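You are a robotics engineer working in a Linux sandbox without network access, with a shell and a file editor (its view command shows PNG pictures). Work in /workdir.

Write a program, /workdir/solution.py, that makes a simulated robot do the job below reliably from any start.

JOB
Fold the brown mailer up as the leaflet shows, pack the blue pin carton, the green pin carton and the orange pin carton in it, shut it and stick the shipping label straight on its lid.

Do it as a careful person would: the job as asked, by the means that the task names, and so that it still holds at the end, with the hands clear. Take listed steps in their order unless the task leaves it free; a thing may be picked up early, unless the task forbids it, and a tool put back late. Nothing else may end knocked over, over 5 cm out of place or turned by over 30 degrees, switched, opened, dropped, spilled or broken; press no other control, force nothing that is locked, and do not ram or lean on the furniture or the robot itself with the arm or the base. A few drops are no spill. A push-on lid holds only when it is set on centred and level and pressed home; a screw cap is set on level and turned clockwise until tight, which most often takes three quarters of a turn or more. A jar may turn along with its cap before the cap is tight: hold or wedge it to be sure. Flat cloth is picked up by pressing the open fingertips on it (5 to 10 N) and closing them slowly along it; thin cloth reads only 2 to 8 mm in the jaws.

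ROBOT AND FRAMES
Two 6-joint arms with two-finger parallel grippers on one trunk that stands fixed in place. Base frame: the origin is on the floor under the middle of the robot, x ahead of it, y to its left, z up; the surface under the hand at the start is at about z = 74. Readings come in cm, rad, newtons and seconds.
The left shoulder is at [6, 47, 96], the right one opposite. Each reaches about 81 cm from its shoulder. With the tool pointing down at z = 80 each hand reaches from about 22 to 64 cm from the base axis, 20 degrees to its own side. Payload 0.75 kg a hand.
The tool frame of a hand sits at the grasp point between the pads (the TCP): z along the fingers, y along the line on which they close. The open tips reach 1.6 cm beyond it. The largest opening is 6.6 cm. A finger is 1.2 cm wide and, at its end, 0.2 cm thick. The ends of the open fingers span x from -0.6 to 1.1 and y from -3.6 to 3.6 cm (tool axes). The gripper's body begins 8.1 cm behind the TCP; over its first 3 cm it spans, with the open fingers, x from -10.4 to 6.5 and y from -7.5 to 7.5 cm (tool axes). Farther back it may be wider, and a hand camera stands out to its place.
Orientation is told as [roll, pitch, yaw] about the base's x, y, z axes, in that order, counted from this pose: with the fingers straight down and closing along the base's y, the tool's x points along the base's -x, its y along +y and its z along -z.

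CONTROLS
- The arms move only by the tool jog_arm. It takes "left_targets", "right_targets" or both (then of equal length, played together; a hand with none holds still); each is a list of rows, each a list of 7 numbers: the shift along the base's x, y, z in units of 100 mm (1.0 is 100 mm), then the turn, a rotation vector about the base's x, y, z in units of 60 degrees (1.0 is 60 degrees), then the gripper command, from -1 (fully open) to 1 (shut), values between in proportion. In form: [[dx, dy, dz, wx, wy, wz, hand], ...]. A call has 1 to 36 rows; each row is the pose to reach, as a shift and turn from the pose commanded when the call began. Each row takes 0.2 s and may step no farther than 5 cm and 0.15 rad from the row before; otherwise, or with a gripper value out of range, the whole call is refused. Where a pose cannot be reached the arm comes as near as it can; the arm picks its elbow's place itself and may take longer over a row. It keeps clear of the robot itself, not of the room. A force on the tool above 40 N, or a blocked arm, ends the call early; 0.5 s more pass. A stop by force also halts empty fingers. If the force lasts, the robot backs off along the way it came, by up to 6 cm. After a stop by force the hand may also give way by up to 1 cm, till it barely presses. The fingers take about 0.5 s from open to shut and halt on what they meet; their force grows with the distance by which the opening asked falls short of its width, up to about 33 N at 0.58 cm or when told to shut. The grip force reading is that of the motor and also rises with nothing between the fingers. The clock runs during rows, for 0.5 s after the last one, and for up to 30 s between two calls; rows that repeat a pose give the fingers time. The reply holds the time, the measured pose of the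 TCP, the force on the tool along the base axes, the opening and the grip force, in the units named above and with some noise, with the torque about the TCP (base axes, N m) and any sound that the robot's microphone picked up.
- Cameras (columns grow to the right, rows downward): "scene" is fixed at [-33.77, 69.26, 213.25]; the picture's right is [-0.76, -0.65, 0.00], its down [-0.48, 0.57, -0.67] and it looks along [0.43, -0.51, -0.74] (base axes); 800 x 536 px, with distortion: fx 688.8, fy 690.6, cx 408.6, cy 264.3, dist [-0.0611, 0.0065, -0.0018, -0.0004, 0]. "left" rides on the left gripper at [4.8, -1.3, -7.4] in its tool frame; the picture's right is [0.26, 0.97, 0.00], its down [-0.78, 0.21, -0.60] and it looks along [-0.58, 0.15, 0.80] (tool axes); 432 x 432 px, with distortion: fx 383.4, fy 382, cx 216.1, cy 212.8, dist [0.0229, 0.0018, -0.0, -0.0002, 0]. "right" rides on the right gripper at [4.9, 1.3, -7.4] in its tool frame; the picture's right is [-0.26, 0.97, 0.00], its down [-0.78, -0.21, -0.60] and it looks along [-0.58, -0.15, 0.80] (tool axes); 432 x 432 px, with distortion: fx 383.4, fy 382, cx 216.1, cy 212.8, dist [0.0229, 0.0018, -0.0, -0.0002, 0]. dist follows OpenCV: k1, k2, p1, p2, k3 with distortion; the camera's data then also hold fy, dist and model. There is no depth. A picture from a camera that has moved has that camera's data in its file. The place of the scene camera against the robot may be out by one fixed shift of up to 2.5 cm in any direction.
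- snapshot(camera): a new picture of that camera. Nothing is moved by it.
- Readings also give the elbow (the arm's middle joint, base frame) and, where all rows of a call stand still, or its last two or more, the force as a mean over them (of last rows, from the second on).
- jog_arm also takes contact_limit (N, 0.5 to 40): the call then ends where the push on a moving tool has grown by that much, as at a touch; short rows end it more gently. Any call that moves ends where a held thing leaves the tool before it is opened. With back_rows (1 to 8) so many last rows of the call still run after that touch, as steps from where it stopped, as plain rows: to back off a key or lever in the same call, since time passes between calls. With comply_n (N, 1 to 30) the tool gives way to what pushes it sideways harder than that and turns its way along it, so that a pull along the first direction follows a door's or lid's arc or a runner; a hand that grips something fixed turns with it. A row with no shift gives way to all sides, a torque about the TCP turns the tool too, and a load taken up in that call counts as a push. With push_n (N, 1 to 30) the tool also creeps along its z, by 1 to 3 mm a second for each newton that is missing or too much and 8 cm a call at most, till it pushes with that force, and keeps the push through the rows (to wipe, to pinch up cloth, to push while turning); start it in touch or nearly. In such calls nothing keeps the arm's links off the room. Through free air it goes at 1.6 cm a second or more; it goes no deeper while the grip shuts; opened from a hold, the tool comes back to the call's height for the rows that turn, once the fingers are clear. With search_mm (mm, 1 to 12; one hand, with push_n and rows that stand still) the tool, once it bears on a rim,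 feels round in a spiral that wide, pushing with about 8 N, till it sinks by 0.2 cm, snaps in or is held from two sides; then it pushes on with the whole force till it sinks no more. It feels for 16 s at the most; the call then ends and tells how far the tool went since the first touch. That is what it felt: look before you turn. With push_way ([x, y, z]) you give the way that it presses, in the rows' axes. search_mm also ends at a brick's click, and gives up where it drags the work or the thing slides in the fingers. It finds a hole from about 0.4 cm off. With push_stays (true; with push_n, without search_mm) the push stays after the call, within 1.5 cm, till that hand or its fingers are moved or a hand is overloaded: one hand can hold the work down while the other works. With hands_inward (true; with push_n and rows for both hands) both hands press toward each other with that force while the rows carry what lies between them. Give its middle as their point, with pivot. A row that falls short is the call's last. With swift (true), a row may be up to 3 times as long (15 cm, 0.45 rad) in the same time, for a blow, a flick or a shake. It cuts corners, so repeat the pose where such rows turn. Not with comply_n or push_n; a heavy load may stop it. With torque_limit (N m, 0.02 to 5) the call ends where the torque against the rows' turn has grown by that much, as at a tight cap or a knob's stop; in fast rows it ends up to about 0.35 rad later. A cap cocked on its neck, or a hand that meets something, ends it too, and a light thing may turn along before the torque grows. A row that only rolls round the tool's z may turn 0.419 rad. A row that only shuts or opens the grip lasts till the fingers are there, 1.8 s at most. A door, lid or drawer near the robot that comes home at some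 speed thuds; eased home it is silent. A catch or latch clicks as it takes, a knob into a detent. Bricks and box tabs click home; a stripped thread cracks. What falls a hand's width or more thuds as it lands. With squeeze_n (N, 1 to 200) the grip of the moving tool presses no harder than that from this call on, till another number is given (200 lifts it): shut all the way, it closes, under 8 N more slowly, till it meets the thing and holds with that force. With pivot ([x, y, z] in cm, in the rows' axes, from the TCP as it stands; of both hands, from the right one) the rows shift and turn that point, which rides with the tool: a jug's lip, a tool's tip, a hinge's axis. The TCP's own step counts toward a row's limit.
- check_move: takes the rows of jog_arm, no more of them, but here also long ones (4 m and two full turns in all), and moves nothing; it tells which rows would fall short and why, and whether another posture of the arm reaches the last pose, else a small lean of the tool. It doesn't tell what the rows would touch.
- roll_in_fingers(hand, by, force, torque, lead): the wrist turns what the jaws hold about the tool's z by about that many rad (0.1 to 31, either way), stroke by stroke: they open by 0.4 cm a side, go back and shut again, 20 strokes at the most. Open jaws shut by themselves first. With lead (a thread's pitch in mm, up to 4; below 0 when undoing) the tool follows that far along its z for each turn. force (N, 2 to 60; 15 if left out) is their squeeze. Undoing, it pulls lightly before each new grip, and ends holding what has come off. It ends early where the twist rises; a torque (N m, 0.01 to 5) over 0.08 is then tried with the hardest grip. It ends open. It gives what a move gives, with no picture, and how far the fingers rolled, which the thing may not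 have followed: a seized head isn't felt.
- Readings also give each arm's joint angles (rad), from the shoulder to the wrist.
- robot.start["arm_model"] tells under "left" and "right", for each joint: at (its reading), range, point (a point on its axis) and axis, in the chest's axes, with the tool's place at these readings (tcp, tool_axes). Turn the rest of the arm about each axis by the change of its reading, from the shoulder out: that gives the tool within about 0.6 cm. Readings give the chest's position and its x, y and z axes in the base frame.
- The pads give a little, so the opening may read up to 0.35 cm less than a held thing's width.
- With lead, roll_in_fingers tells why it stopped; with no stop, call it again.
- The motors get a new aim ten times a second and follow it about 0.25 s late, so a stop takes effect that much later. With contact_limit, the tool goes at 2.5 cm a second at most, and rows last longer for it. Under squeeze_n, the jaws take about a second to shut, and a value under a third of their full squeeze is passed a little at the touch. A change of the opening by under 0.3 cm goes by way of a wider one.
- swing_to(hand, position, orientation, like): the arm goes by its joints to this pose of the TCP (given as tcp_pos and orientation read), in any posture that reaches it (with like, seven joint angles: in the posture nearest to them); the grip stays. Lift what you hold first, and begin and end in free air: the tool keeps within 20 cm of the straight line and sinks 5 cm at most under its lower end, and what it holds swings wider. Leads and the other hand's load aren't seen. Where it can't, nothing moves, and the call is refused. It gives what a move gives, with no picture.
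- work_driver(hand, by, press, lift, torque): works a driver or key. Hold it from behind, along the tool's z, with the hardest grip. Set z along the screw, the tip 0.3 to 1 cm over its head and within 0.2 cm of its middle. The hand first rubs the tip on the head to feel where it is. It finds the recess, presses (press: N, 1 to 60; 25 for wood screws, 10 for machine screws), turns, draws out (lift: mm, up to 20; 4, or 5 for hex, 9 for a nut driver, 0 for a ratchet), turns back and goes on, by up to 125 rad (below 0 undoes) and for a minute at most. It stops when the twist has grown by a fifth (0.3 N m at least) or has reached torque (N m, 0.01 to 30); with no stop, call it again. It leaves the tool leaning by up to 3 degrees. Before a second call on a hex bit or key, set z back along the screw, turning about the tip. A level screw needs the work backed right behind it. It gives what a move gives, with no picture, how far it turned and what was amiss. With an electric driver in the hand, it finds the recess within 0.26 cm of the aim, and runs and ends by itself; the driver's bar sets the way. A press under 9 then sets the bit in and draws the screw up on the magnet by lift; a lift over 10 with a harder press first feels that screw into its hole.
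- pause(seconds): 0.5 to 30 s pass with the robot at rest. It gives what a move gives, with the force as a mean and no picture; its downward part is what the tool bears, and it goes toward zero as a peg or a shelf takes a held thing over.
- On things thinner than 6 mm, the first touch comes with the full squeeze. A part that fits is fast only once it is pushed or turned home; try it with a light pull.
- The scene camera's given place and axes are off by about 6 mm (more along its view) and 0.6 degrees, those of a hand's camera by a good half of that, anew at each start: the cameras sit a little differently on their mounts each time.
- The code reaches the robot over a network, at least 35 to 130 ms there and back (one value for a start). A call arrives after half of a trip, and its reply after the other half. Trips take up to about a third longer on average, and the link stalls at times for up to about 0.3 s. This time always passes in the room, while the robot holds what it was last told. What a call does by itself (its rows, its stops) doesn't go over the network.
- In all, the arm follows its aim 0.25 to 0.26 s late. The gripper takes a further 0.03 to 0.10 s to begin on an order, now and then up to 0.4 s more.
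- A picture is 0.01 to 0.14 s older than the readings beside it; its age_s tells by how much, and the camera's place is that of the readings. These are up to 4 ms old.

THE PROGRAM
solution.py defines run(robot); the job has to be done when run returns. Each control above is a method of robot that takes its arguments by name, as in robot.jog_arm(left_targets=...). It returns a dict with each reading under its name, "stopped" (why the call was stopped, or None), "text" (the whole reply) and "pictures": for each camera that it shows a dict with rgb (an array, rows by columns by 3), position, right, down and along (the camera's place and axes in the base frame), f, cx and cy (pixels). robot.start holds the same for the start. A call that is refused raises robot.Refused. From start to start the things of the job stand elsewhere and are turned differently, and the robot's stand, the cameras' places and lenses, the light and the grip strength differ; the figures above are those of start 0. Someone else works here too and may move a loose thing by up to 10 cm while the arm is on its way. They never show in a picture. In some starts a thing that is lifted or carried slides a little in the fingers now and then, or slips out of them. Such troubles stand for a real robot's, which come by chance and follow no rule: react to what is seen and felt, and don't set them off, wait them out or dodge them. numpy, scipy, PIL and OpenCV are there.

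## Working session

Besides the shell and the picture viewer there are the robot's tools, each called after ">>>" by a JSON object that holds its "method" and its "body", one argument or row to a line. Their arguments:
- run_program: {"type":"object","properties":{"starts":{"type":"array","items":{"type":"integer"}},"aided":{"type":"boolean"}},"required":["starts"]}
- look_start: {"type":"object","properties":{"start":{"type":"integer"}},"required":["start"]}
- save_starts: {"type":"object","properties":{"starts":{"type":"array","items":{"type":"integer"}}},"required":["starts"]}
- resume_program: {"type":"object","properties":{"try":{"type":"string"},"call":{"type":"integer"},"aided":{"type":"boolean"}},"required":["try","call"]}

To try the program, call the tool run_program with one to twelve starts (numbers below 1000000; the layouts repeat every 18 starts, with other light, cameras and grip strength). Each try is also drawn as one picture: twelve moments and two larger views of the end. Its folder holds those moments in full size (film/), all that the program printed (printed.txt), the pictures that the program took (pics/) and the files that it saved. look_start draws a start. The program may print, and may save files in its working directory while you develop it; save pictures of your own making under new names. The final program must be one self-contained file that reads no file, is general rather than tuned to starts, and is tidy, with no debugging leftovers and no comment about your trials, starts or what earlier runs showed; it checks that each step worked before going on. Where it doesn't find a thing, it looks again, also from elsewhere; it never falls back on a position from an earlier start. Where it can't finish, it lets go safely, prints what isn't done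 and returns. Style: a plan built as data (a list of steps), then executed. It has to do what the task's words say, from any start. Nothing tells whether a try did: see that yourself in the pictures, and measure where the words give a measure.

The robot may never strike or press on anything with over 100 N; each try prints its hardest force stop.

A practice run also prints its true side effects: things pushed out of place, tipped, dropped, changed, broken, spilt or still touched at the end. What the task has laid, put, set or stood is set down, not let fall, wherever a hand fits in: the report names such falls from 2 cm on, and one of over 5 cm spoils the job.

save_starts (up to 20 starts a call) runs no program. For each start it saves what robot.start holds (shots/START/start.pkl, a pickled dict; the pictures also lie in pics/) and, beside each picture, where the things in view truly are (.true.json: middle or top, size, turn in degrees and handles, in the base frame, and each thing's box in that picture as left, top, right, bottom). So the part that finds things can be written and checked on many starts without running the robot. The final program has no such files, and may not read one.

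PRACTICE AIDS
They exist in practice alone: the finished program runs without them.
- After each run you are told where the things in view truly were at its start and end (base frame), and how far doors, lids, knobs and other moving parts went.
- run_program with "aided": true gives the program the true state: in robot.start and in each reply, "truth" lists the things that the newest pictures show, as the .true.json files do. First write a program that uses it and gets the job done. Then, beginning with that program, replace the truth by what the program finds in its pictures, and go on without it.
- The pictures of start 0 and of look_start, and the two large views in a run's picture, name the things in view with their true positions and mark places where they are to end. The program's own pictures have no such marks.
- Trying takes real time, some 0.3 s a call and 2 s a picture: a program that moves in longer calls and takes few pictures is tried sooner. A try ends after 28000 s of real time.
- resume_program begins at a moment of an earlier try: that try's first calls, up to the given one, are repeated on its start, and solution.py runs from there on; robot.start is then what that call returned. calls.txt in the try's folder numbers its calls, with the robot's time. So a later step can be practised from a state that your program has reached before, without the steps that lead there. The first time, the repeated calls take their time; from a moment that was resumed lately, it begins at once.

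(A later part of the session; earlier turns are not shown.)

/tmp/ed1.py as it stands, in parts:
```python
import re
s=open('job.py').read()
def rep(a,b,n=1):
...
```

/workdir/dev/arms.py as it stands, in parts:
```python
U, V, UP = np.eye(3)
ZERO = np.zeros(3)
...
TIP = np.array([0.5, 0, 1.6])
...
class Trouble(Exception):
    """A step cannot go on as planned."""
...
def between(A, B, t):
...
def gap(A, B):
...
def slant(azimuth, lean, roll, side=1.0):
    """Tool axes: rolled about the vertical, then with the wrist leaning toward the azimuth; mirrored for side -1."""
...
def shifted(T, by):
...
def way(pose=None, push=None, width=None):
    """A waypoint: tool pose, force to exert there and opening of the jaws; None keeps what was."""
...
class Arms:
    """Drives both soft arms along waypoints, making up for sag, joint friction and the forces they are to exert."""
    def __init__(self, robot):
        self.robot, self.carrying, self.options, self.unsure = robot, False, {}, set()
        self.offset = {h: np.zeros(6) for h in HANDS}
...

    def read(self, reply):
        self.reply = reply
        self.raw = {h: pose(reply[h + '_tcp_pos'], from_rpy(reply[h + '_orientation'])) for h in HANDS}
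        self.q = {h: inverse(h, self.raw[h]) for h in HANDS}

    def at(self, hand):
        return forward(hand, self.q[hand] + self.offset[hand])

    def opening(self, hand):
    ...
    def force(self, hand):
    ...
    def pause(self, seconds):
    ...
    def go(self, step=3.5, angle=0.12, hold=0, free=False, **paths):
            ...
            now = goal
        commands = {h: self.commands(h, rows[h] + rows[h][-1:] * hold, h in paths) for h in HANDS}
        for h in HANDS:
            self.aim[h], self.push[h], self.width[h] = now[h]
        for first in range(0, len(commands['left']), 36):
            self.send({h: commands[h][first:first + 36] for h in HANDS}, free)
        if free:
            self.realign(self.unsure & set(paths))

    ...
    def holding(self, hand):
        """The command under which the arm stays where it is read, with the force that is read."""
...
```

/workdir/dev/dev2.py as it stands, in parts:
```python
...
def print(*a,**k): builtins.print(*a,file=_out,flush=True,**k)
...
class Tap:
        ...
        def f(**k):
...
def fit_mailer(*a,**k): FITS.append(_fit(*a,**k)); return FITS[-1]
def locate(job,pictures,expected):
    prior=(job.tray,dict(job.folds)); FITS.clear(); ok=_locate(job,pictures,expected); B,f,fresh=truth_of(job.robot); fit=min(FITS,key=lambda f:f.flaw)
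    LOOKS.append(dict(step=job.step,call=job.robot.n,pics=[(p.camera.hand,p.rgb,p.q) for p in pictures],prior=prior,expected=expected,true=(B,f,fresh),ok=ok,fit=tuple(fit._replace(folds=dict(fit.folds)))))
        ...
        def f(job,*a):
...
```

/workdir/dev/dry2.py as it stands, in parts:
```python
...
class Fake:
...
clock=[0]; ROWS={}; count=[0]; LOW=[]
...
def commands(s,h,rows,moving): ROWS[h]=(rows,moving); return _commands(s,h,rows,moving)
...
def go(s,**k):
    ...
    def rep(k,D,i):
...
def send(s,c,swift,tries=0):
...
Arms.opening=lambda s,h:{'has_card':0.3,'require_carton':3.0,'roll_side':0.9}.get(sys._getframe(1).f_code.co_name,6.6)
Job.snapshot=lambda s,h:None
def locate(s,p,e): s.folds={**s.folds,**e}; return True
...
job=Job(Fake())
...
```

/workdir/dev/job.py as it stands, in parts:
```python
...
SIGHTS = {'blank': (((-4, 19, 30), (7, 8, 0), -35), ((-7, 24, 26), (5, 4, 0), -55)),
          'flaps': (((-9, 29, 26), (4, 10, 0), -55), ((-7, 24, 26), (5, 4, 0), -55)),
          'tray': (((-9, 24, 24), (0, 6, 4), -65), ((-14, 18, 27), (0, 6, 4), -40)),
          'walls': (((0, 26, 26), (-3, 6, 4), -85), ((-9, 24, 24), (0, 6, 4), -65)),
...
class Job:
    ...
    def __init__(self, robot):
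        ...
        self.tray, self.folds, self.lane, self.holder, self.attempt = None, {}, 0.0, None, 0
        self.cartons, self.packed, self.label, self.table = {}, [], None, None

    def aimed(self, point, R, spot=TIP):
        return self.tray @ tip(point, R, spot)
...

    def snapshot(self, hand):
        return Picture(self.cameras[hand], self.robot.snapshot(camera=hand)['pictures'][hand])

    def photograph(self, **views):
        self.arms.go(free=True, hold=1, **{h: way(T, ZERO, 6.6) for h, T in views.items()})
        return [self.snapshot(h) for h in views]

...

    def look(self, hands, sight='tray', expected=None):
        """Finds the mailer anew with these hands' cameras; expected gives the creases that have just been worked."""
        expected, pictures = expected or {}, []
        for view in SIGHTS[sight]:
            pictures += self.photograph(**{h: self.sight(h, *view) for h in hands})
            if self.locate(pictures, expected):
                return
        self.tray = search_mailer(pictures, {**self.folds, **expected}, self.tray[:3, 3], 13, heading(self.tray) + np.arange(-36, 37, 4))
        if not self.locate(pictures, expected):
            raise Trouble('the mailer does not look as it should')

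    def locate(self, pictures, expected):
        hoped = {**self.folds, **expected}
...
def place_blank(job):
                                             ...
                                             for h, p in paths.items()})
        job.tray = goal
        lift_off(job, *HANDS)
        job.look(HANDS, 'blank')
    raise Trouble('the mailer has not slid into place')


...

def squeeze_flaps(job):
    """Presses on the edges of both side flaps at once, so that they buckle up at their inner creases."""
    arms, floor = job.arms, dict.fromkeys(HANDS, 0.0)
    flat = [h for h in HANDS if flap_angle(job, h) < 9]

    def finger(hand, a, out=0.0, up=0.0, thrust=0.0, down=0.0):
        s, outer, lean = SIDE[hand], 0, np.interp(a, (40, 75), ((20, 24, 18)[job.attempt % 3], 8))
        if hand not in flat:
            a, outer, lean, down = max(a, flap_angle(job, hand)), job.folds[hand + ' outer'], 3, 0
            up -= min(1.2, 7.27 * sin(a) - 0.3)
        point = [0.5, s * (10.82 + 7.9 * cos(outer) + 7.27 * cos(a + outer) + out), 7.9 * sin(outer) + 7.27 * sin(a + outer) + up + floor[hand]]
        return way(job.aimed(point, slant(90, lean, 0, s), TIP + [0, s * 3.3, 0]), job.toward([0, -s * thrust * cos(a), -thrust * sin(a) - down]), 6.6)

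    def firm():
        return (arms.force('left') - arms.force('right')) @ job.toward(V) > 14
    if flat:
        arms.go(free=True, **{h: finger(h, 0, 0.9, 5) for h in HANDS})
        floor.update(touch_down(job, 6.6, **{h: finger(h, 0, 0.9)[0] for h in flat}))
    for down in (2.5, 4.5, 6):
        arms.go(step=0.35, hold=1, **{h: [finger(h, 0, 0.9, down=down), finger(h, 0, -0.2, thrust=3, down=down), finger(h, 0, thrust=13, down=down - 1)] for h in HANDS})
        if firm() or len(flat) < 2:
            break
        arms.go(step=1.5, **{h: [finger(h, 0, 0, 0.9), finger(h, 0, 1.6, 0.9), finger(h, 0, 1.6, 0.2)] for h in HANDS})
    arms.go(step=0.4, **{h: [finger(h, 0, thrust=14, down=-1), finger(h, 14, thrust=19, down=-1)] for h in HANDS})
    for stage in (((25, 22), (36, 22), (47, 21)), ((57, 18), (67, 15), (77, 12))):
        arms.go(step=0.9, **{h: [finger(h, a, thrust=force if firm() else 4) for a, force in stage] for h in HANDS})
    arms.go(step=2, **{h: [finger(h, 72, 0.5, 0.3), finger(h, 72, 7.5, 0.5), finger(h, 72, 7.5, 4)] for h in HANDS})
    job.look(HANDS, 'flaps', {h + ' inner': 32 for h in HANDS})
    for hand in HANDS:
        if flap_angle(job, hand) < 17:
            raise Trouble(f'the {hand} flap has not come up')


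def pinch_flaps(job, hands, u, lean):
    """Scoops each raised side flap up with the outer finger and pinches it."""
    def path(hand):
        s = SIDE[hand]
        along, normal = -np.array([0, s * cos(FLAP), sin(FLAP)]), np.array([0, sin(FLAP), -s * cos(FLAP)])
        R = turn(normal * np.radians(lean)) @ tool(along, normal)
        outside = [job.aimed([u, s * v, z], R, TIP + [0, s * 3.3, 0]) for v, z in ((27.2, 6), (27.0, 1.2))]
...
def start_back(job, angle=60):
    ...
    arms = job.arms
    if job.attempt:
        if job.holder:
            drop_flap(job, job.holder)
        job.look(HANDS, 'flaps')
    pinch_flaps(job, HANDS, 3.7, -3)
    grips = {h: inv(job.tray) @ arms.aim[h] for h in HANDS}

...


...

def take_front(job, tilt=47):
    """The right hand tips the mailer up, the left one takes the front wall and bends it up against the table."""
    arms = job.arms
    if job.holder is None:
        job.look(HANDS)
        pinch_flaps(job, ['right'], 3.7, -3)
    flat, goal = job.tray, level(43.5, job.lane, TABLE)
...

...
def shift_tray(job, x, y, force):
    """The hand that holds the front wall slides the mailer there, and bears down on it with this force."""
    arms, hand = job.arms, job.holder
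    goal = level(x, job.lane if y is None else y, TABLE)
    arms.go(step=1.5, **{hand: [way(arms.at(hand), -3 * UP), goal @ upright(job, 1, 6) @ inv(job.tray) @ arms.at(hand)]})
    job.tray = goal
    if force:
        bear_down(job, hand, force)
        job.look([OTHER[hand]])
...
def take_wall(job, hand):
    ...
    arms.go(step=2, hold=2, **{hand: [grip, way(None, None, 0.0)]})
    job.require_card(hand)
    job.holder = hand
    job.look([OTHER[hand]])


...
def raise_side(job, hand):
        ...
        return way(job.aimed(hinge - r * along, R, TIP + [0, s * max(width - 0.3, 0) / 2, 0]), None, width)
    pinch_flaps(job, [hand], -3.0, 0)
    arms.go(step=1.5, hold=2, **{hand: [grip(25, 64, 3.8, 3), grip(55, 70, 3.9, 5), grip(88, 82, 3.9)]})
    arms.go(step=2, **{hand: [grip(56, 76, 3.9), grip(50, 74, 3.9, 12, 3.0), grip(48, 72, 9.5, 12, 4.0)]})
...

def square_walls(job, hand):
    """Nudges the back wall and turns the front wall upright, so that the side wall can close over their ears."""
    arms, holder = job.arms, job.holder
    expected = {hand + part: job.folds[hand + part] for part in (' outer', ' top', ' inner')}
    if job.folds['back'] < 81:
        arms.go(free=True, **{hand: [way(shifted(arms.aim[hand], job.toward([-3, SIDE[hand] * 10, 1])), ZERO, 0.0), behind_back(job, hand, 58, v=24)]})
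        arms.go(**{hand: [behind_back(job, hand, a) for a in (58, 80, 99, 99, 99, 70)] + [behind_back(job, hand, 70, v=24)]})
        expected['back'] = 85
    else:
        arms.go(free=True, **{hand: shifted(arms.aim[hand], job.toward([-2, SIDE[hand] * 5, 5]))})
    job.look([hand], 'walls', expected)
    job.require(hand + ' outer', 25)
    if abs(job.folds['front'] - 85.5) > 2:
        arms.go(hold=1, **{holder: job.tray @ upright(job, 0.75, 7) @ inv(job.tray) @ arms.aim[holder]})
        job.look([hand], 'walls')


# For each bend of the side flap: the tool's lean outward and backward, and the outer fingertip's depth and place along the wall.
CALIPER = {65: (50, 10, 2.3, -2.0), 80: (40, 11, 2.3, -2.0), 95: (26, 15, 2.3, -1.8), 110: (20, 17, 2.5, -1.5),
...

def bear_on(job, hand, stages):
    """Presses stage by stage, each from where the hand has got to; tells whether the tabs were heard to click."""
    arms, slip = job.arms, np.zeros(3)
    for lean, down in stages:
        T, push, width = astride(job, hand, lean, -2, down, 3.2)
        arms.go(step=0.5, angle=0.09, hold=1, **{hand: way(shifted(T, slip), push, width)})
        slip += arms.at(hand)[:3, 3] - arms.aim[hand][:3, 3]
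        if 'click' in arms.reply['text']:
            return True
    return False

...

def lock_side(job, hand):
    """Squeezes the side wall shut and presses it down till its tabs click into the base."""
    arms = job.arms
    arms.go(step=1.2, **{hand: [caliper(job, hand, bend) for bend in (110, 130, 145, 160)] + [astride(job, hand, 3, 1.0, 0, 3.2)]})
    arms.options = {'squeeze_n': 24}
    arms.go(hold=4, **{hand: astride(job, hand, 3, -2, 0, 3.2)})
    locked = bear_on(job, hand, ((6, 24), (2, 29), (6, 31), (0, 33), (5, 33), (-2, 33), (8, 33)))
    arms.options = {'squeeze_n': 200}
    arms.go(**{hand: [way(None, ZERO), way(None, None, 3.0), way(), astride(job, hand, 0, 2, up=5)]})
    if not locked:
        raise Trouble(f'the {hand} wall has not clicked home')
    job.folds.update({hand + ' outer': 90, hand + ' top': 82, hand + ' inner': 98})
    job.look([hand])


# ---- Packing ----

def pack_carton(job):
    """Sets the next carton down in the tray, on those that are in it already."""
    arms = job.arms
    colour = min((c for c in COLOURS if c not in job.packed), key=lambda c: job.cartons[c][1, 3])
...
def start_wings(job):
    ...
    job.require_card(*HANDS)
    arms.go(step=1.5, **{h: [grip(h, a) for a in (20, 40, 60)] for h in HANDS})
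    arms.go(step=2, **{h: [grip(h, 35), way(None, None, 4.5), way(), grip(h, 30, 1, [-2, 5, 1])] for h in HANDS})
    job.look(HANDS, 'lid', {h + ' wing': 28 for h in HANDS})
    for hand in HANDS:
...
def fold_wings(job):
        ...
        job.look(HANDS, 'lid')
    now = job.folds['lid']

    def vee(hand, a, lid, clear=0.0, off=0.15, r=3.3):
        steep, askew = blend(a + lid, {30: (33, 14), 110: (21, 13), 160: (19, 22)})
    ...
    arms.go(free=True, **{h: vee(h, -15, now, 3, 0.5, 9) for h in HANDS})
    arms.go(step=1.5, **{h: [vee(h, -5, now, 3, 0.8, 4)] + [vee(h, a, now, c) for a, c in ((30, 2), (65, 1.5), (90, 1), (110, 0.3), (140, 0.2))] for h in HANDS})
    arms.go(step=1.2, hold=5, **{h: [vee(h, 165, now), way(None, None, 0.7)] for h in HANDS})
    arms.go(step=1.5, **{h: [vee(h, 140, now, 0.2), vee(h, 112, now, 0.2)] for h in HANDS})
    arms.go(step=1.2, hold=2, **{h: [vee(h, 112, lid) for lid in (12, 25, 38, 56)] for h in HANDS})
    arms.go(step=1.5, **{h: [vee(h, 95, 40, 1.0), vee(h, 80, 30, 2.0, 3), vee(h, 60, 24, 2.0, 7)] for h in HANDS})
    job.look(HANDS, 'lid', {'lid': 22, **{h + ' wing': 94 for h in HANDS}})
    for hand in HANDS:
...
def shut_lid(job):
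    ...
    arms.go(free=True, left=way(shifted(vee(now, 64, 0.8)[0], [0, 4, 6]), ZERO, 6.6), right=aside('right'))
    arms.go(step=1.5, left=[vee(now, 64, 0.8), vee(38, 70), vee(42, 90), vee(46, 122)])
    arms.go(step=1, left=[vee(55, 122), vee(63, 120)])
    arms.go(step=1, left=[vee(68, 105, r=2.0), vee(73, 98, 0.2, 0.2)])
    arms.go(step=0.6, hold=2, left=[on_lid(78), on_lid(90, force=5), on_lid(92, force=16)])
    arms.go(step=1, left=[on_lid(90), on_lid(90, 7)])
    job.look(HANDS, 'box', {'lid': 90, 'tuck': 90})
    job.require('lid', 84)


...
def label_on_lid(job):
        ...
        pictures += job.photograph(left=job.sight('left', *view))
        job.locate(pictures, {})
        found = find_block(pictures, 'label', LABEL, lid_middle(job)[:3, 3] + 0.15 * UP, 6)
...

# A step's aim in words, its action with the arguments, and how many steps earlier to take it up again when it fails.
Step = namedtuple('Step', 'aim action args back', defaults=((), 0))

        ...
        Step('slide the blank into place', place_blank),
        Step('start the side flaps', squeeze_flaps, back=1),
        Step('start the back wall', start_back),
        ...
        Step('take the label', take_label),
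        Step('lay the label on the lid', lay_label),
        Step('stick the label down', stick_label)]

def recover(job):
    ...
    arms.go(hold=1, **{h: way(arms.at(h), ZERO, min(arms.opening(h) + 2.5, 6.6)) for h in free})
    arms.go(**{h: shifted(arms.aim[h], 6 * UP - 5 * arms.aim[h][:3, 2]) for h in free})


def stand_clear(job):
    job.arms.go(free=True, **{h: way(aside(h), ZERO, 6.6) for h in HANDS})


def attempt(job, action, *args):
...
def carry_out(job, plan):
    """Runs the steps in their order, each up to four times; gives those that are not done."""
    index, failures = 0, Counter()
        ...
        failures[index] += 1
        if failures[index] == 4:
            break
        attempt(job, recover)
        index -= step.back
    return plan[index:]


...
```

```bash
cd /workdir/dev; cp job.py job_v3.py; cp arms.py arms_v3.py; head -9 /tmp/ed1.py > /tmp/edlib.py; sed -i "s/^s=open('job.py').read()/import sys; FN=globals().get('FN','job.py'); s=open(FN).read()/" /tmp/edlib.py; cat >> /tmp/edlib.py <<'E'
def func(name,new):
    global s
    i=s.index(f'\ndef {name}(')+1; j=re.search(r'\n\n\n',s[i:]); j=i+j.start() if j else len(s)
    s=s[:i]+new.strip('\n')+s[j:]
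def meth(name,new):
    global s
    i=s.index(f'\n    def {name}(')+1; j=re.search(r'\n\n(    def |    @|\n)',s[i:]); j=i+j.start() if j else len(s)
    s=s[:i]+new.strip('\n')+s[j:]
def save(): open(FN,'w').write(s.rstrip('\n')+'\n')
E
cp /tmp/edlib.py edlib.py
cat > /tmp/ea.py <<'E'
FN='arms.py'
exec(open('edlib.py').read())
rep("self.robot, self.carrying, self.options, self.unsure = robot, False, {}, set()","self.robot, self.options, self.unsure, self.clicks = robot, {}, set(), 0")
rep("""        self.reply = reply
""","""        self.reply = reply
        self.listen(reply)
""")
rep("""    def at(self, hand):
""","""    def listen(self, reply):
        self.clicks += ''.join(re.findall(r'heard:.*', reply.get('text', ''))).count('click')

    def at(self, hand):
""")
rep("""        commands = {h: self.commands(h, rows[h] + rows[h][-1:] * hold, h in paths) for h in HANDS}
""","""        commands = [self.commands(h, rows[h] + rows[h][-1:] * hold, h in paths) for h in HANDS]
""")
rep("""        for first in range(0, len(commands['left']), 36):
            self.send({h: commands[h][first:first + 36] for h in HANDS}, free)
""","""        self.play([dict(zip(HANDS, row)) for row in zip(*commands)], free)
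""")
meth('send','''
    def spread(self, rows, swift):
        """The rows, with more between them where a step is longer than the arms take."""
        limit, last, out = np.array([4.8, 0.145]) * (3 if swift else 1), self.command, []
        for row in rows:
            count = int(max(np.max(gap(last[h], row[h][0]) / limit) for h in HANDS)) + 1
            out += [{h: (between(last[h], row[h][0], t), row[h][1]) for h in HANDS} for t in np.arange(1, count + 1) / count]
            last = {h: row[h][0] for h in HANDS}
        return out

    def play(self, rows, swift):
        """Sends the rows. A call that ends because something has left the jaws is taken up again: the steps check their holds."""
        resumes = 0
        while rows:
            rows = self.spread(rows, swift)
            part = rows[:36]
            targets = {h + '_targets': [self.target(h, *row[h]) for row in part] for h in HANDS}
            self.read(self.robot.jog_arm(**targets, swift=swift, **self.options))
            self.options, self.command, stop = {}, {h: part[-1][h][0] for h in HANDS}, self.reply['stopped']
            if not stop:
                rows = rows[36:]
                continue
            self.command, self.unsure, resumes = {h: self.holding(h) for h in HANDS}, set(HANDS), resumes + 1
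            if 'left the tool' not in stop or resumes > 3:
                for h in HANDS:
                    self.aim[h], self.push[h] = self.at(h), ZERO
                raise Trouble(f'the arms were stopped: {stop}')
            rows, swift = rows[min(int(re.search(r'row (\\d+)', stop + ' row 1').group(1)), len(part)) - 1:], True

    def target(self, hand, T, grip):
        start = self.command[hand]
        return [*map(float, (T[:3, 3] - start[:3, 3]) / 10), *map(float, rotvec(T[:3, :3] @ start[:3, :3].T) / np.radians(60)), grip]
''')
save()
E
python3 /tmp/ea.py
cat > /tmp/ej.py <<'E'
exec(open('edlib.py').read())
rep("""        self.cartons, self.packed, self.label, self.table = {}, [], None, None
""","""        self.cartons, self.packed, self.label, self.table = {}, [], None, None
        self.stage, self.flaw = None, 0.0
""")
meth('snapshot','''
    def snapshot(self, hand):
        reply = self.robot.snapshot(camera=hand)
        self.arms.listen(reply)
        return Picture(self.cameras[hand], reply['pictures'][hand])
''')
meth('look','''
    def look(self, hands, sight='tray', expected=None):
        """Finds the mailer anew with these hands' cameras; expected gives the creases that have just been worked."""
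        self.stage, expected, pictures = sight, expected or {}, []
        for view, tolerance in zip(SIGHTS[sight], (0.06, 0.085)):
            pictures += self.photograph(**{h: self.sight(h, *view) for h in hands})
            if self.locate(pictures, expected, tolerance):
                return
        found = search_mailer(pictures, {**self.folds, **expected}, self.tray[:3, 3], 13, heading(self.tray) + np.arange(-36, 37, 4))
        if not self.locate(pictures, expected, 0.14, found):
            raise Trouble('the mailer does not look as it should')
''')
meth('locate','''
    def locate(self, pictures, expected, tolerance, *elsewhere):
        hoped, fits = {**self.folds, **expected}, []
        loose = {name: 10 if name in expected else 5 if abs(hoped.get(name, 0)) > 5 else 1.5 for name in NAMES}
        for tray in (self.tray, *elsewhere):
            fits += [fit_mailer(pictures, tray, hoped, loose)]
            if fits[-1].flaw > 0.02:
                fits += [fit_mailer(pictures, tray, hoped, {name: 2 * doubt for name, doubt in loose.items()}, (56, 44, 32, 24, 16, 10, 6, 4, 3))]
                fits += [fit_mailer(pictures, tray, {**hoped, name: self.folds.get(name, 0)}, loose) for name in expected]
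                fits += [fit_mailer(pictures, tray, self.folds, loose)] if len(expected) > 1 else []
        fit = min(fits, key=lambda f: f.flaw)
        if fit.flaw > tolerance or fit.matched < 30:
            return False
        self.tray, self.folds, self.flaw = level(*fit.tray[:2, 3], TABLE, heading(fit.tray)), fit.folds, fit.flaw
        return True
''')
rep("job.locate(pictures, {})","job.locate(pictures, {}, 0.06)")
func('squeeze_flaps','''
def squeeze_flaps(job):
    """Presses on the edges of both side flaps at once, so that they buckle up at their inner creases."""
    arms, floor = job.arms, dict.fromkeys(HANDS, 0.0)
    flat = [h for h in HANDS if flap_angle(job, h) < 9]

    def finger(hand, a, out=0.0, up=0.0, thrust=0.0, down=0.0):
        s, outer, lean = SIDE[hand], 0, np.interp(a, (40, 75), (20, 8))
        if hand not in flat:
            a, outer, lean, down = max(a, flap_angle(job, hand)), job.folds[hand + ' outer'], 3, 0
            up -= min(1.2, 7.27 * sin(a) - 0.3)
        point = [0.5, s * (10.82 + 7.9 * cos(outer) + 7.27 * cos(a + outer) + out), 7.9 * sin(outer) + 7.27 * sin(a + outer) + up + floor[hand]]
        return way(job.aimed(point, slant(90, lean, 0, s), TIP + [0, s * 3.3, 0]), job.toward([0, -s * thrust * cos(a), -thrust * sin(a) - down]), 6.6)

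    def firm():
        return (arms.force('left') - arms.force('right')) @ job.toward(V) > 12
    if flat:
        arms.go(free=True, **{h: finger(h, 0, 1.3, 5) for h in HANDS})
        floor.update(touch_down(job, 6.6, **{h: finger(h, 0, 1.3)[0] for h in flat}))
    graze, reached = (1.5, 3.0)[job.attempt % 2], 0
    arms.go(step=0.35, hold=1, **{h: [finger(h, 0, 1.3, down=graze), finger(h, 0, -0.2, thrust=3, down=graze), finger(h, 0, thrust=10, down=graze + 1)]
                                  for h in HANDS})
    if firm() or len(flat) < 2:
        job.tray = job.tray @ pose(V * np.mean([(arms.at(h) - arms.aim[h])[:3, 3] @ job.toward(V) for h in HANDS]))
        arms.go(hold=2, **{h: way(arms.at(h), finger(h, 0, thrust=10, down=12)[1]) for h in HANDS})
        arms.go(step=0.4, **{h: [finger(h, 0, thrust=15, down=2), finger(h, 0, up=0.1, thrust=16), finger(h, 12, thrust=19, down=-1)] for h in HANDS})
        arms.pause(2)
        reached = 12
    for stage in (((25, 22), (36, 22), (47, 21)), ((57, 18), (67, 15), (77, 12))):
        if firm():
            arms.go(step=0.9, **{h: [finger(h, a, thrust=force) for a, force in stage] for h in HANDS})
            reached = stage[-1][0] - 5
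    arms.go(step=2, **{h: [finger(h, reached, 0.5, 0.8 - reached / 150), finger(h, reached, 7.5 - reached / 72 * 0 - 5 * (reached < 20), 0.6),
                           finger(h, reached, 7.5 - 5 * (reached < 20), 4)] for h in HANDS})
    job.look(HANDS, 'flaps', {h + ' inner': max(0.64 * reached - 14, flap_angle(job, h)) for h in HANDS})
    for hand in HANDS:
        if flap_angle(job, hand) < 17:
            raise Trouble(f'the {hand} flap has not come up')
''')
rep("""    arms.go(step=2, **{h: [finger(h, reached, 0.5, 0.8 - reached / 150), finger(h, reached, 7.5 - reached / 72 * 0 - 5 * (reached < 20), 0.6),
                           finger(h, reached, 7.5 - 5 * (reached < 20), 4)] for h in HANDS})
""","""    away = 9.5 - 7.27 * cos(reached)
    arms.go(step=2, **{h: [finger(h, reached, 0.5, 0.4), finger(h, reached, away, 0.6), finger(h, reached, away, 4)] for h in HANDS})
""")
rep("""    if job.attempt:
        if job.holder:
            drop_flap(job, job.holder)
        job.look(HANDS, 'flaps')
""","""    if job.holder:
        drop_flap(job, job.holder)
        job.look(HANDS, 'flaps')
""")
rep("""    if job.attempt:
        job.look(['left'])
""","")
rep("""    if job.attempt:
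        job.look(HANDS, 'lid')
""","",0)
rep("""    if job.holder is None:
        job.look(HANDS)
        pinch_flaps""","""    if job.holder == 'left':
        release_wall(job)
    if job.holder is None:
        job.look(HANDS)
        pinch_flaps""")
rep("""    arms, hand = job.arms, job.holder
    goal = level(x, job.lane if y is None else y, TABLE)
""","""    arms, hand = job.arms, job.holder
    if not job.has_card(hand):
        release_wall(job)
        take_wall(job, hand)
    goal = level(x, job.lane if y is None else y, TABLE)
""")
rep("""    job.tray = goal
    if force:
""","""    job.require_card(hand)
    job.tray = goal
    if force:
""")
rep("""    pinch_flaps(job, [hand], -3.0, 0)
""","""    arms.clicks = 0
    pinch_flaps(job, [hand], -3.0, 0)
""")
func('square_walls','''
def square_walls(job, hand):
    """Nudges the back wall and turns the front wall upright, so that the side wall can close over their ears."""
    arms, holder, reach = job.arms, job.holder, 92
    arms.go(free=True, **{hand: shifted(arms.aim[hand], job.toward([-2, SIDE[hand] * 5, 5]))})
    job.look([hand], 'walls', {hand + part: job.folds[hand + part] for part in (' outer', ' top', ' inner')})
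    job.require(hand + ' outer', 25)
    for _ in range(3):
        if job.folds['back'] > 82.5:
            break
        arms.go(free=True, **{hand: way(behind_back(job, hand, 58, v=24), ZERO, 0.0)})
        arms.go(**{hand: [behind_back(job, hand, a) for a in (58, 80, reach, reach, reach, 70)] + [behind_back(job, hand, 70, v=24)]})
        job.look([hand], 'walls', {'back': 85})
        reach += min(86 - job.folds['back'], 5)
    if abs(job.folds['front'] - 85.5) > 2:
        arms.go(hold=1, **{holder: job.tray @ upright(job, 0.75, 7) @ inv(job.tray) @ arms.aim[holder]})
        job.look([hand], 'walls')
''')
func('bear_on','''
def bear_on(job, hand, stages):
    """Presses stage by stage, each from where the hand has got to, till both tabs have been heard to click."""
    arms, slip = job.arms, np.zeros(3)
    for lean, down in stages:
        if arms.clicks < 2:
            T, push, width = astride(job, hand, lean, -2, down, 3.2)
            arms.go(step=0.5, angle=0.09, hold=1, **{hand: way(shifted(T, slip), push, width)})
            slip += arms.at(hand)[:3, 3] - arms.aim[hand][:3, 3]
''')
func('lock_side','''
def lock_side(job, hand):
    """Squeezes the side wall shut and presses it down till its tabs click into the base."""
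    arms = job.arms
    arms.go(step=1.2, **{hand: [caliper(job, hand, bend) for bend in (110, 130, 145, 160)]})
    for _ in range(3):
        arms.go(step=1.2, **{hand: astride(job, hand, 3, 1.0, 0, 3.2)})
        arms.options = {'squeeze_n': 24}
        arms.go(hold=4, **{hand: astride(job, hand, 3, -2, 0, 3.2)})
        bear_on(job, hand, ((6, 24), (2, 29), (6, 31), (0, 33), (5, 33), (-2, 33)))
        arms.options = {'squeeze_n': 200}
        arms.go(hold=1, **{hand: [way(None, ZERO), way(None, None, 1.9)]})
        if arms.clicks >= 2:
            break
    arms.go(**{hand: [way(None, None, 3.0), astride(job, hand, 0, 2, up=5)]})
    if arms.clicks < (2 if job.attempt < 2 else 1):
        raise Trouble(f'the {hand} wall has not clicked home')
    job.folds.update({hand + ' outer': 90, hand + ' top': 82, hand + ' inner': 98})
    job.look([hand])
''')
rep("""[grip(h, a) for a in (20, 40, 60)]""","""[grip(h, a) for a in (20, 40, 60, 70)]""")
rep("""[grip(h, 35), way(None, None, 4.5), way(), grip(h, 30, 1, [-2, 5, 1])]""","""[grip(h, 40), way(None, None, 4.5), way(), grip(h, 35, 1, [-2, 5, 1])]""")
rep("{h + ' wing': 28 for h in HANDS}","{h + ' wing': 33 for h in HANDS}")
rep("""[vee(h, -5, now, 3, 0.8, 4)] + [vee(h, a, now, c) for a, c in ((30, 2), (65, 1.5), (90, 1), (110, 0.3), (140, 0.2))] for h in HANDS})
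    arms.go(step=1.2, hold=5, **{h: [vee(h, 165, now), way(None, None, 0.7)] for h in HANDS})
    arms.go(step=1.5, **{h: [vee(h, 140, now, 0.2), vee(h, 112, now, 0.2)] for h in HANDS})
    arms.go(step=1.2, hold=2, **{h: [vee(h, 112, lid) for lid in (12, 25, 38, 56)] for h in HANDS})
    arms.go(step=1.5, **{h: [vee(h, 95, 40, 1.0), vee(h, 80, 30, 2.0, 3), vee(h, 60, 24, 2.0, 7)] for h in HANDS})
""","""[vee(h, -5, now, 3, 0.8, 5.2)] + [vee(h, a, now, clear, r=r) for a, clear, r in sweep] for h in HANDS})
    arms.go(step=1.2, hold=5, **{h: [vee(h, 165, now), way(None, None, 0.2)] for h in HANDS})
    caught = all(arms.opening(h) > 0.42 for h in HANDS)
    arms.go(step=1.5, **{h: [vee(h, 140, now, 0.2), vee(h, 112, now, 0.2)] for h in HANDS})
    if not caught:
        arms.go(step=1.5, **{h: [vee(h, 80, now, 2.0, 3), vee(h, 60, now, 2.0, 7)] for h in HANDS})
        raise Trouble('the wings have not folded over')
    arms.go(step=1.2, hold=2, **{h: [vee(h, 112, lid) for lid in (12, 25, 38, 56)] for h in HANDS})
    arms.go(step=1.5, **{h: [vee(h, 95, 40, 1.0), vee(h, 80, 30, 2.0, 3), vee(h, 60, 24, 2.0, 7)] for h in HANDS})
""")
rep("""    now = job.folds['lid']

    def vee(hand, a, lid, clear""","""    now, sweep = job.folds['lid'], ((30, 2, 5.2), (55, 1.5, 5.2), (75, 1.3, 4.5), (92, 1, 3.8), (110, 0.3, 3.3), (140, 0.2, 3.3))

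    def vee(hand, a, lid, clear""")
rep("""    job.require('lid', 84)
""","""    job.require('lid', 85)
    if job.flaw > 0.008 and job.attempt < 2:
        raise Trouble('the mailer does not look shut')
""")
rep("""# A step's aim in words, its action with the arguments, and how many steps earlier to take it up again when it fails.
Step = namedtuple('Step', 'aim action args back', defaults=((), 0))""","""# A step's aim in words, its action with the arguments, how many steps earlier to take it up again when it fails, and how often to try.
Step = namedtuple('Step', 'aim action args back tries', defaults=((), 0, 4))""")
rep("squeeze_flaps, back=1)","squeeze_flaps, back=1, tries=8)")
rep("Step('lay the label on the lid', lay_label)","Step('lay the label on the lid', lay_label, back=1)")
rep("Step('stick the label down', stick_label)","Step('stick the label down', stick_label, tries=2)")
rep("""    arms.go(**{h: shifted(arms.aim[h], 6 * UP - 5 * arms.aim[h][:3, 2]) for h in free})
""","""    arms.go(**{h: shifted(arms.aim[h], 6 * UP - 5 * arms.aim[h][:3, 2]) for h in free})


def look_again(job):
    if job.stage:
        job.look([h for h in HANDS if h != job.holder], job.stage)
""")
rep('Runs the steps in their order, each up to four times; gives','Runs the steps in their order and tries again those that fail; gives')
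rep("if failures[index] == 4:","if failures[index] == step.tries:")
rep("""        attempt(job, recover)
        index -= step.back
""","""        attempt(job, recover)
        attempt(job, look_again)
        index -= step.back
""")
save()
E
python3 /tmp/ej.py
sed -i 's/^def locate(job,pictures,expected):/def locate(job,pictures,expected,*more):/; s/ok=_locate(job,pictures,expected);/ok=_locate(job,pictures,expected,*more);/' dev2.py
sed -n 180,191p see.py; cat dry2.py | head -50
```

```text
def mismatch(picture, frames):
    """The pixels on which the model's silhouette and the picture disagree, and those on which they agree about card."""
    shape = np.zeros(picture.rgb.shape[:2], np.float32)
    for frame, (_, _, _, outline) in zip(frames, PANELS.values()):
        cv2.fillConvexPoly(shape, np.round(picture.project(apply(frame, np.c_[outline, np.full(len(outline), CARD / 2)]))).astype(np.int32), 1)
    card, kernel = picture.kinds['card'], np.ones((5, 5))
    return (cv2.erode(shape, kernel) * picture.kinds['table'] + (1 - cv2.dilate(shape, kernel)) * card).sum(), (shape * card).sum()


Fit = namedtuple('Fit', 'tray folds spread matched share flaw')


# python3 dry2.py START [LANE]
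import sys,json,glob,pickle
from scipy.spatial import cKDTree
from PIL import Image
src=open('/workdir/dev/dz.py').read()
FILES=['kin.py','arms.py','model.py','see.py','job.py']
for f in FILES: exec(compile(open('/workdir/dev/'+f).read(),f,'exec'))
exec(src[src.index('def loft'):].replace('def hand(','def handpts(').replace('=hand(T,w)','=handpts(T,w)').replace('pr(hand(T,w))','pr(handpts(T,w))'))
np.set_printoptions(precision=1,suppress=True,linewidth=200)
N=int(sys.argv[1]); VERB=len(sys.argv)>2
TR={}
for f in glob.glob(f'/workdir/shots/{N}/pics/*.true.json'):
    for t in json.load(open(f))['things']: TR[t['name']]=t
class Fake:
    Refused=ValueError; start=pickle.load(open(f'/workdir/shots/{N}/start.pkl','rb'))
clock=[0]; ROWS={}; count=[0]; LOW=[]
_commands=Arms.commands
def commands(s,h,rows,moving): ROWS[h]=(rows,moving); return _commands(s,h,rows,moving)
Arms.commands=commands
_go=Arms.go
def go(s,**k):
    _go(s,**k); count[0]+=1; worst={}; m=PART!='tip'; fr=sys._getframe(1); names=[]
    while fr.f_code.co_name!='<module>': names.append(fr.f_code.co_name); fr=fr.f_back
    F=panel_frames(job.folds) if job.tray is not None and (k.get('free') or names[0] in('pack_carton','lay_label','stick_label')) else {}
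    def rep(k,D,i):
        j=np.argmin(np.where(m,D,99))
        if D[j]<worst.get(k,(0.7,))[0]: worst[k]=(D[j],PART[j],i)
    n=len(ROWS['left'][0])
    for i in range(n):
        PP={}
        for h in HANDS:
            T,f,w=ROWS[h][0][i]; P=PP[h]=handpts(T,w)
            if not ROWS[h][1] or all(np.allclose(r[0],T) for r in ROWS[h][0]) and n>1: continue
            q=inverse(h,T); d=np.linalg.norm(T[:3,3]-T[:3,2]*WRIST-[6,47*SIDE[h],96])
            if d>58.8: worst[h[0]+' far']=min(worst.get(h[0]+' far',(0,)),(-d,'',i))
            if d<17: worst[h[0]+' near']=min(worst.get(h[0]+' near',(99,)),(d,'',i))
            if q[4]<0.25: worst[h[0]+' sing']=min(worst.get(h[0]+' sing',(9,)),(q[4],'',i))
            if (q<Q_LOW+0.08).any() or (q>Q_HIGH-0.08).any(): worst[h[0]+' lim']=(0,str(q),i)
            rep(h[0]+' table',P[:,2]-74,i); rep(h[0]+' plate',np.hypot(np.maximum(P[:,0]-19,0),np.maximum(P[:,2]-83,0))-0.5,i)
            if names[-1] not in('take_label',): L=apply(inv(LAB),P); rep(h[0]+' feeder',np.linalg.norm(np.maximum(np.abs(L-[2.6,0,-3.75])-[6,5.9,3.75],0),axis=1)-0.5,i)
            if names[-1] not in('make_room','pack_carton'):
                for c,C in job.cartons.items():
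                    if c not in job.packed: rep(h[0]+' '+c,np.linalg.norm(np.maximum(np.abs(apply(inv(C),P))-[7.8,1.5,0.8],0),axis=1)-0.3,i)
                if h=='left': LOW.append(P[P[:,2]<76.4][:,:2]-[0,job.lane])
            for nm,M in F.items(): rep(h[0]+' '+nm,pdist(apply(inv(job.tray@M),P),PANELS[nm][3]),i)
        gg,ii=cKDTree(PP['left']).query(PP['right'],distance_upper_bound=3); g=gg.min()
        if g<worst.get('hands',(2.0,))[0]: worst['hands']=(g,PART[ii[gg.argmin()]]+'-'+PART[gg.argmin()],i)
    if not VERB: worst={k:v for k,v in worst.items() if k[2:] not in PANELS and k!='hands' and k[2:]!='table'}
    if worst: print(f'  #{count[0]} {names[-1]}/{names[0]}:{sys._getframe(1).f_lineno} n={n}:',' '.join(f'[{k} {v[0]:.1f} {v[1]}@{v[2]}]' for k,v in worst.items()))
Arms.go=go
```

```bash
cd /workdir/dev; cat > /tmp/ej2.py <<'E'
exec(open('edlib.py').read())
rep('''def take_front(job, tilt=47):
    """The right hand tips the mailer up, the left one takes the front wall and bends it up against the table."""
    arms = job.arms
    if job.holder == 'left':
        release_wall(job)
''','''def catch_front(job, tilt=47):
    """The right hand tips the mailer up, the left one takes the front wall and lets the mailer down by it."""
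    arms = job.arms
''')
rep('''    job.tray = goal
    arms.go(step=1, hold=8, left=[way(wall_grip(goal, 'left', 90), -5 * UP), wall_grip(goal, 'left', 104)])
    arms.go(step=1, left=wall_grip(goal, 'left', 90))
''','''    job.tray = goal


def take_front(job):
    """Bends the front wall up against the table; the left hand keeps hold of it."""
    arms = job.arms
    if job.holder != 'left':
        catch_front(job)
    arms.go(step=1, hold=8, left=[way(wall_grip(job.tray, 'left', 90), -5 * UP), wall_grip(job.tray, 'left', 104)])
    arms.go(step=1, left=wall_grip(job.tray, 'left', 90))
''')
rep('''    arms.go(step=1.5, left=[vee(now, 64, 0.8), vee(38, 70), vee(42, 90), vee(46, 122)])
    arms.go(step=1, left=[vee(55, 122), vee(63, 120)])
    arms.go(step=1, left=[vee(68, 105, r=2.0), vee(73, 98, 0.2, 0.2)])
''','''    if now < 72:
        arms.go(step=1.5, left=[vee(now, 64, 0.8), vee(38, 70), vee(42, 90), vee(46, 122)])
        arms.go(step=1, left=[vee(55, 122), vee(63, 120)])
        arms.go(step=1, left=[vee(68, 105, r=2.0), vee(73, 98, 0.2, 0.2)])
    else:
        arms.go(left=on_lid(78, 1))
''')
save()
E
python3 /tmp/ej2.py; sed -n 50,100p dry2.py | cut -c1-260
```

```text
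Arms.go=go
def joints(h,T):
    q=inverse(h,T)
    if q is None: raise Trouble(f'{h} {T[:3,3]} unreachable')
    return q
def send(s,c,swift,tries=0):
    for h in HANDS:
        prev=s.command[h]
        for T,_ in c[h]:
            d,a=gap(prev,T); prev=T
            if d>(15 if swift else 5) or a>(0.45 if swift else 0.15): print('  ROW TOO LONG',count[0]+1,h,round(d,1),round(a,2))
        s.command[h]=prev; s.q[h]=inverse(h,s.aim[h])
    clock[0]+=0.2*len(c['left'])+0.65; s.reply={**s.reply,'text':'click' if sys._getframe(3).f_code.co_name=='bear_on' and s.width['left']*s.width['right']==0 and max(s.width.values())==0 else ''}
Arms.send=send
Arms.pause=lambda s,seconds: clock.__setitem__(0,clock[0]+seconds)
Arms.force=lambda s,h:6*UP if 'touch_down' in (sys._getframe(1).f_code.co_name,sys._getframe(2).f_code.co_name) else -s.push[h]
Arms.opening=lambda s,h:{'has_card':0.3,'require_carton':3.0,'roll_side':0.9}.get(sys._getframe(1).f_code.co_name,6.6)
Job.snapshot=lambda s,h:None
def locate(s,p,e): s.folds={**s.folds,**e}; return True
Job.locate=locate
def TP(n,o=0): t=TR[n]; return level(*t['centre'],(t['yaw']+o+90)%180-90)
LAB=TP('shipping label',90)
def find_block(p,name,size,mid,span): return (LAB if span>6 else level(*mid,heading(job.tray))) if name=='label' else job.cartons[name]
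def fit_block(p,name,size,T,r): return T,1,1
def scene_table():
    d=Fake.start['pictures']['scene']; x,y=np.meshgrid(np.arange(-10,100),np.arange(-80,90),indexing='ij'); P=np.dstack([x,y,0*x+74.0]).reshape(-1,3)
    R=np.array([d['right'],d['down'],d['along']]); px=cv2.projectPoints((P-d['position'])@R.T,np.zeros(3),np.zeros(3),np.array([[d['f'],0,d['cx']],[0,d['fy'],d['cy']],[0,0,1]]),np.array(d['dist']))[0].reshape(*x.shape,2)
    c=np.log(sample(d['rgb'].astype(np.float32),px)+6); m=((c[...,1]-c[...,0]>0.22)&(abs(c[...,2]-c[...,1])<0.16)&(c[...,1]>4.2)).astype(np.uint8); m=cv2.morphologyEx(m,cv2.MORPH_OPEN,np.ones((3,3)))
    hull=cv2.convexHull(np.argwhere(m)[:,::-1].astype(np.int32)); M=cv2.fillConvexPoly(0*m,hull,1)[10:85,80:160]>0; M[:19]=0; M[64:]=0
    return M
def survey(job):
    for view in SURVEY: job.photograph(**{h: job.view(h, *view) for h in HANDS})
    job.tray=TP('brown mailer',90); job.tray[2,3]=74; job.folds=dict.fromkeys(NAMES,0.0); job.label=LAB
    job.cartons={c:TP(c+' pin carton') for c in COLOURS}
    feeder = apply(job.label, [[u, v, 0] for u in (-3.4, 8.6) for v in (-5.9, 5.9)]); raw=feeder[:, 1].max() + 36.3
    job.lane = float(np.clip(raw, 1.5, 12)); job.table=scene_table()
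    print('start',N,'lane',round(job.lane,1),'raw',round(raw),'edge',job.table.any(0).sum())
job=Job(Fake())
import time
for p in [(survey,)]+[(p.action,*p.args) for p in PLAN[1:]]:
    if VERB: print('==',p[0].__name__,p[1:],round(clock[0]),'#',count[0])
    try:
        if p[0] is make_room: t=time.time(); print('  park',[(c,T[:2,3],round(heading(T))) for c,T in plan_parking(job)],round(time.time()-t,1))
        p[0](job,*p[1:])
    except Trouble as t: print('TROUBLE',p[0].__name__,t); break
print('end',round(clock[0]))
if VERB:
    L=np.concatenate(LOW); print({x:L[np.abs(L[:,0]-x)<2][:,1].max().round(1).item() for x in range(16,70,4) if (np.abs(L[:,0]-x)<2).any()})
```

```bash
cd /workdir/dev; python3 - <<'E'
s=open('dry2.py').read()
i=s.index('def send(');j=s.index('Arms.pause=')
s=s[:i]+'''def play(s,rows,swift):
    n=len(s.spread(rows,swift))
    if n>len(rows) and VERB: print('  spread',count[0]+1,len(rows),n)
    for h in HANDS: s.command[h]=rows[-1][h][0]; s.q[h]=inverse(h,s.aim[h])
    clock[0]+=0.2*n+0.65; s.clicks+=sys._getframe(3).f_code.co_name=='bear_on'
Arms.play=play
'''+s[j:]
s=s.replace("def locate(s,p,e):","def locate(s,p,e,*a):").replace("'roll_side':0.9}","'roll_side':0.9}")
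open('dry2.py','w').write(s)
E
python3 dry2.py 0 v 2>&1 | awk '/^== (squeeze|square|start_wings|fold_wings)/{p=1;print;next} /^==/{p=0} p||/TROUBLE|^end|Error|File/' | cut -c1-200
```

```text
== squeeze_flaps () 69 # 35
== square_walls ('right',) 210 # 93
== square_walls ('left',) 335 # 151
== start_wings () 466 # 214
== fold_wings () 477 # 219
end 579
```

```bash
cd /workdir/dev; python3 mk2.py retry
```

```text
(no output)
```

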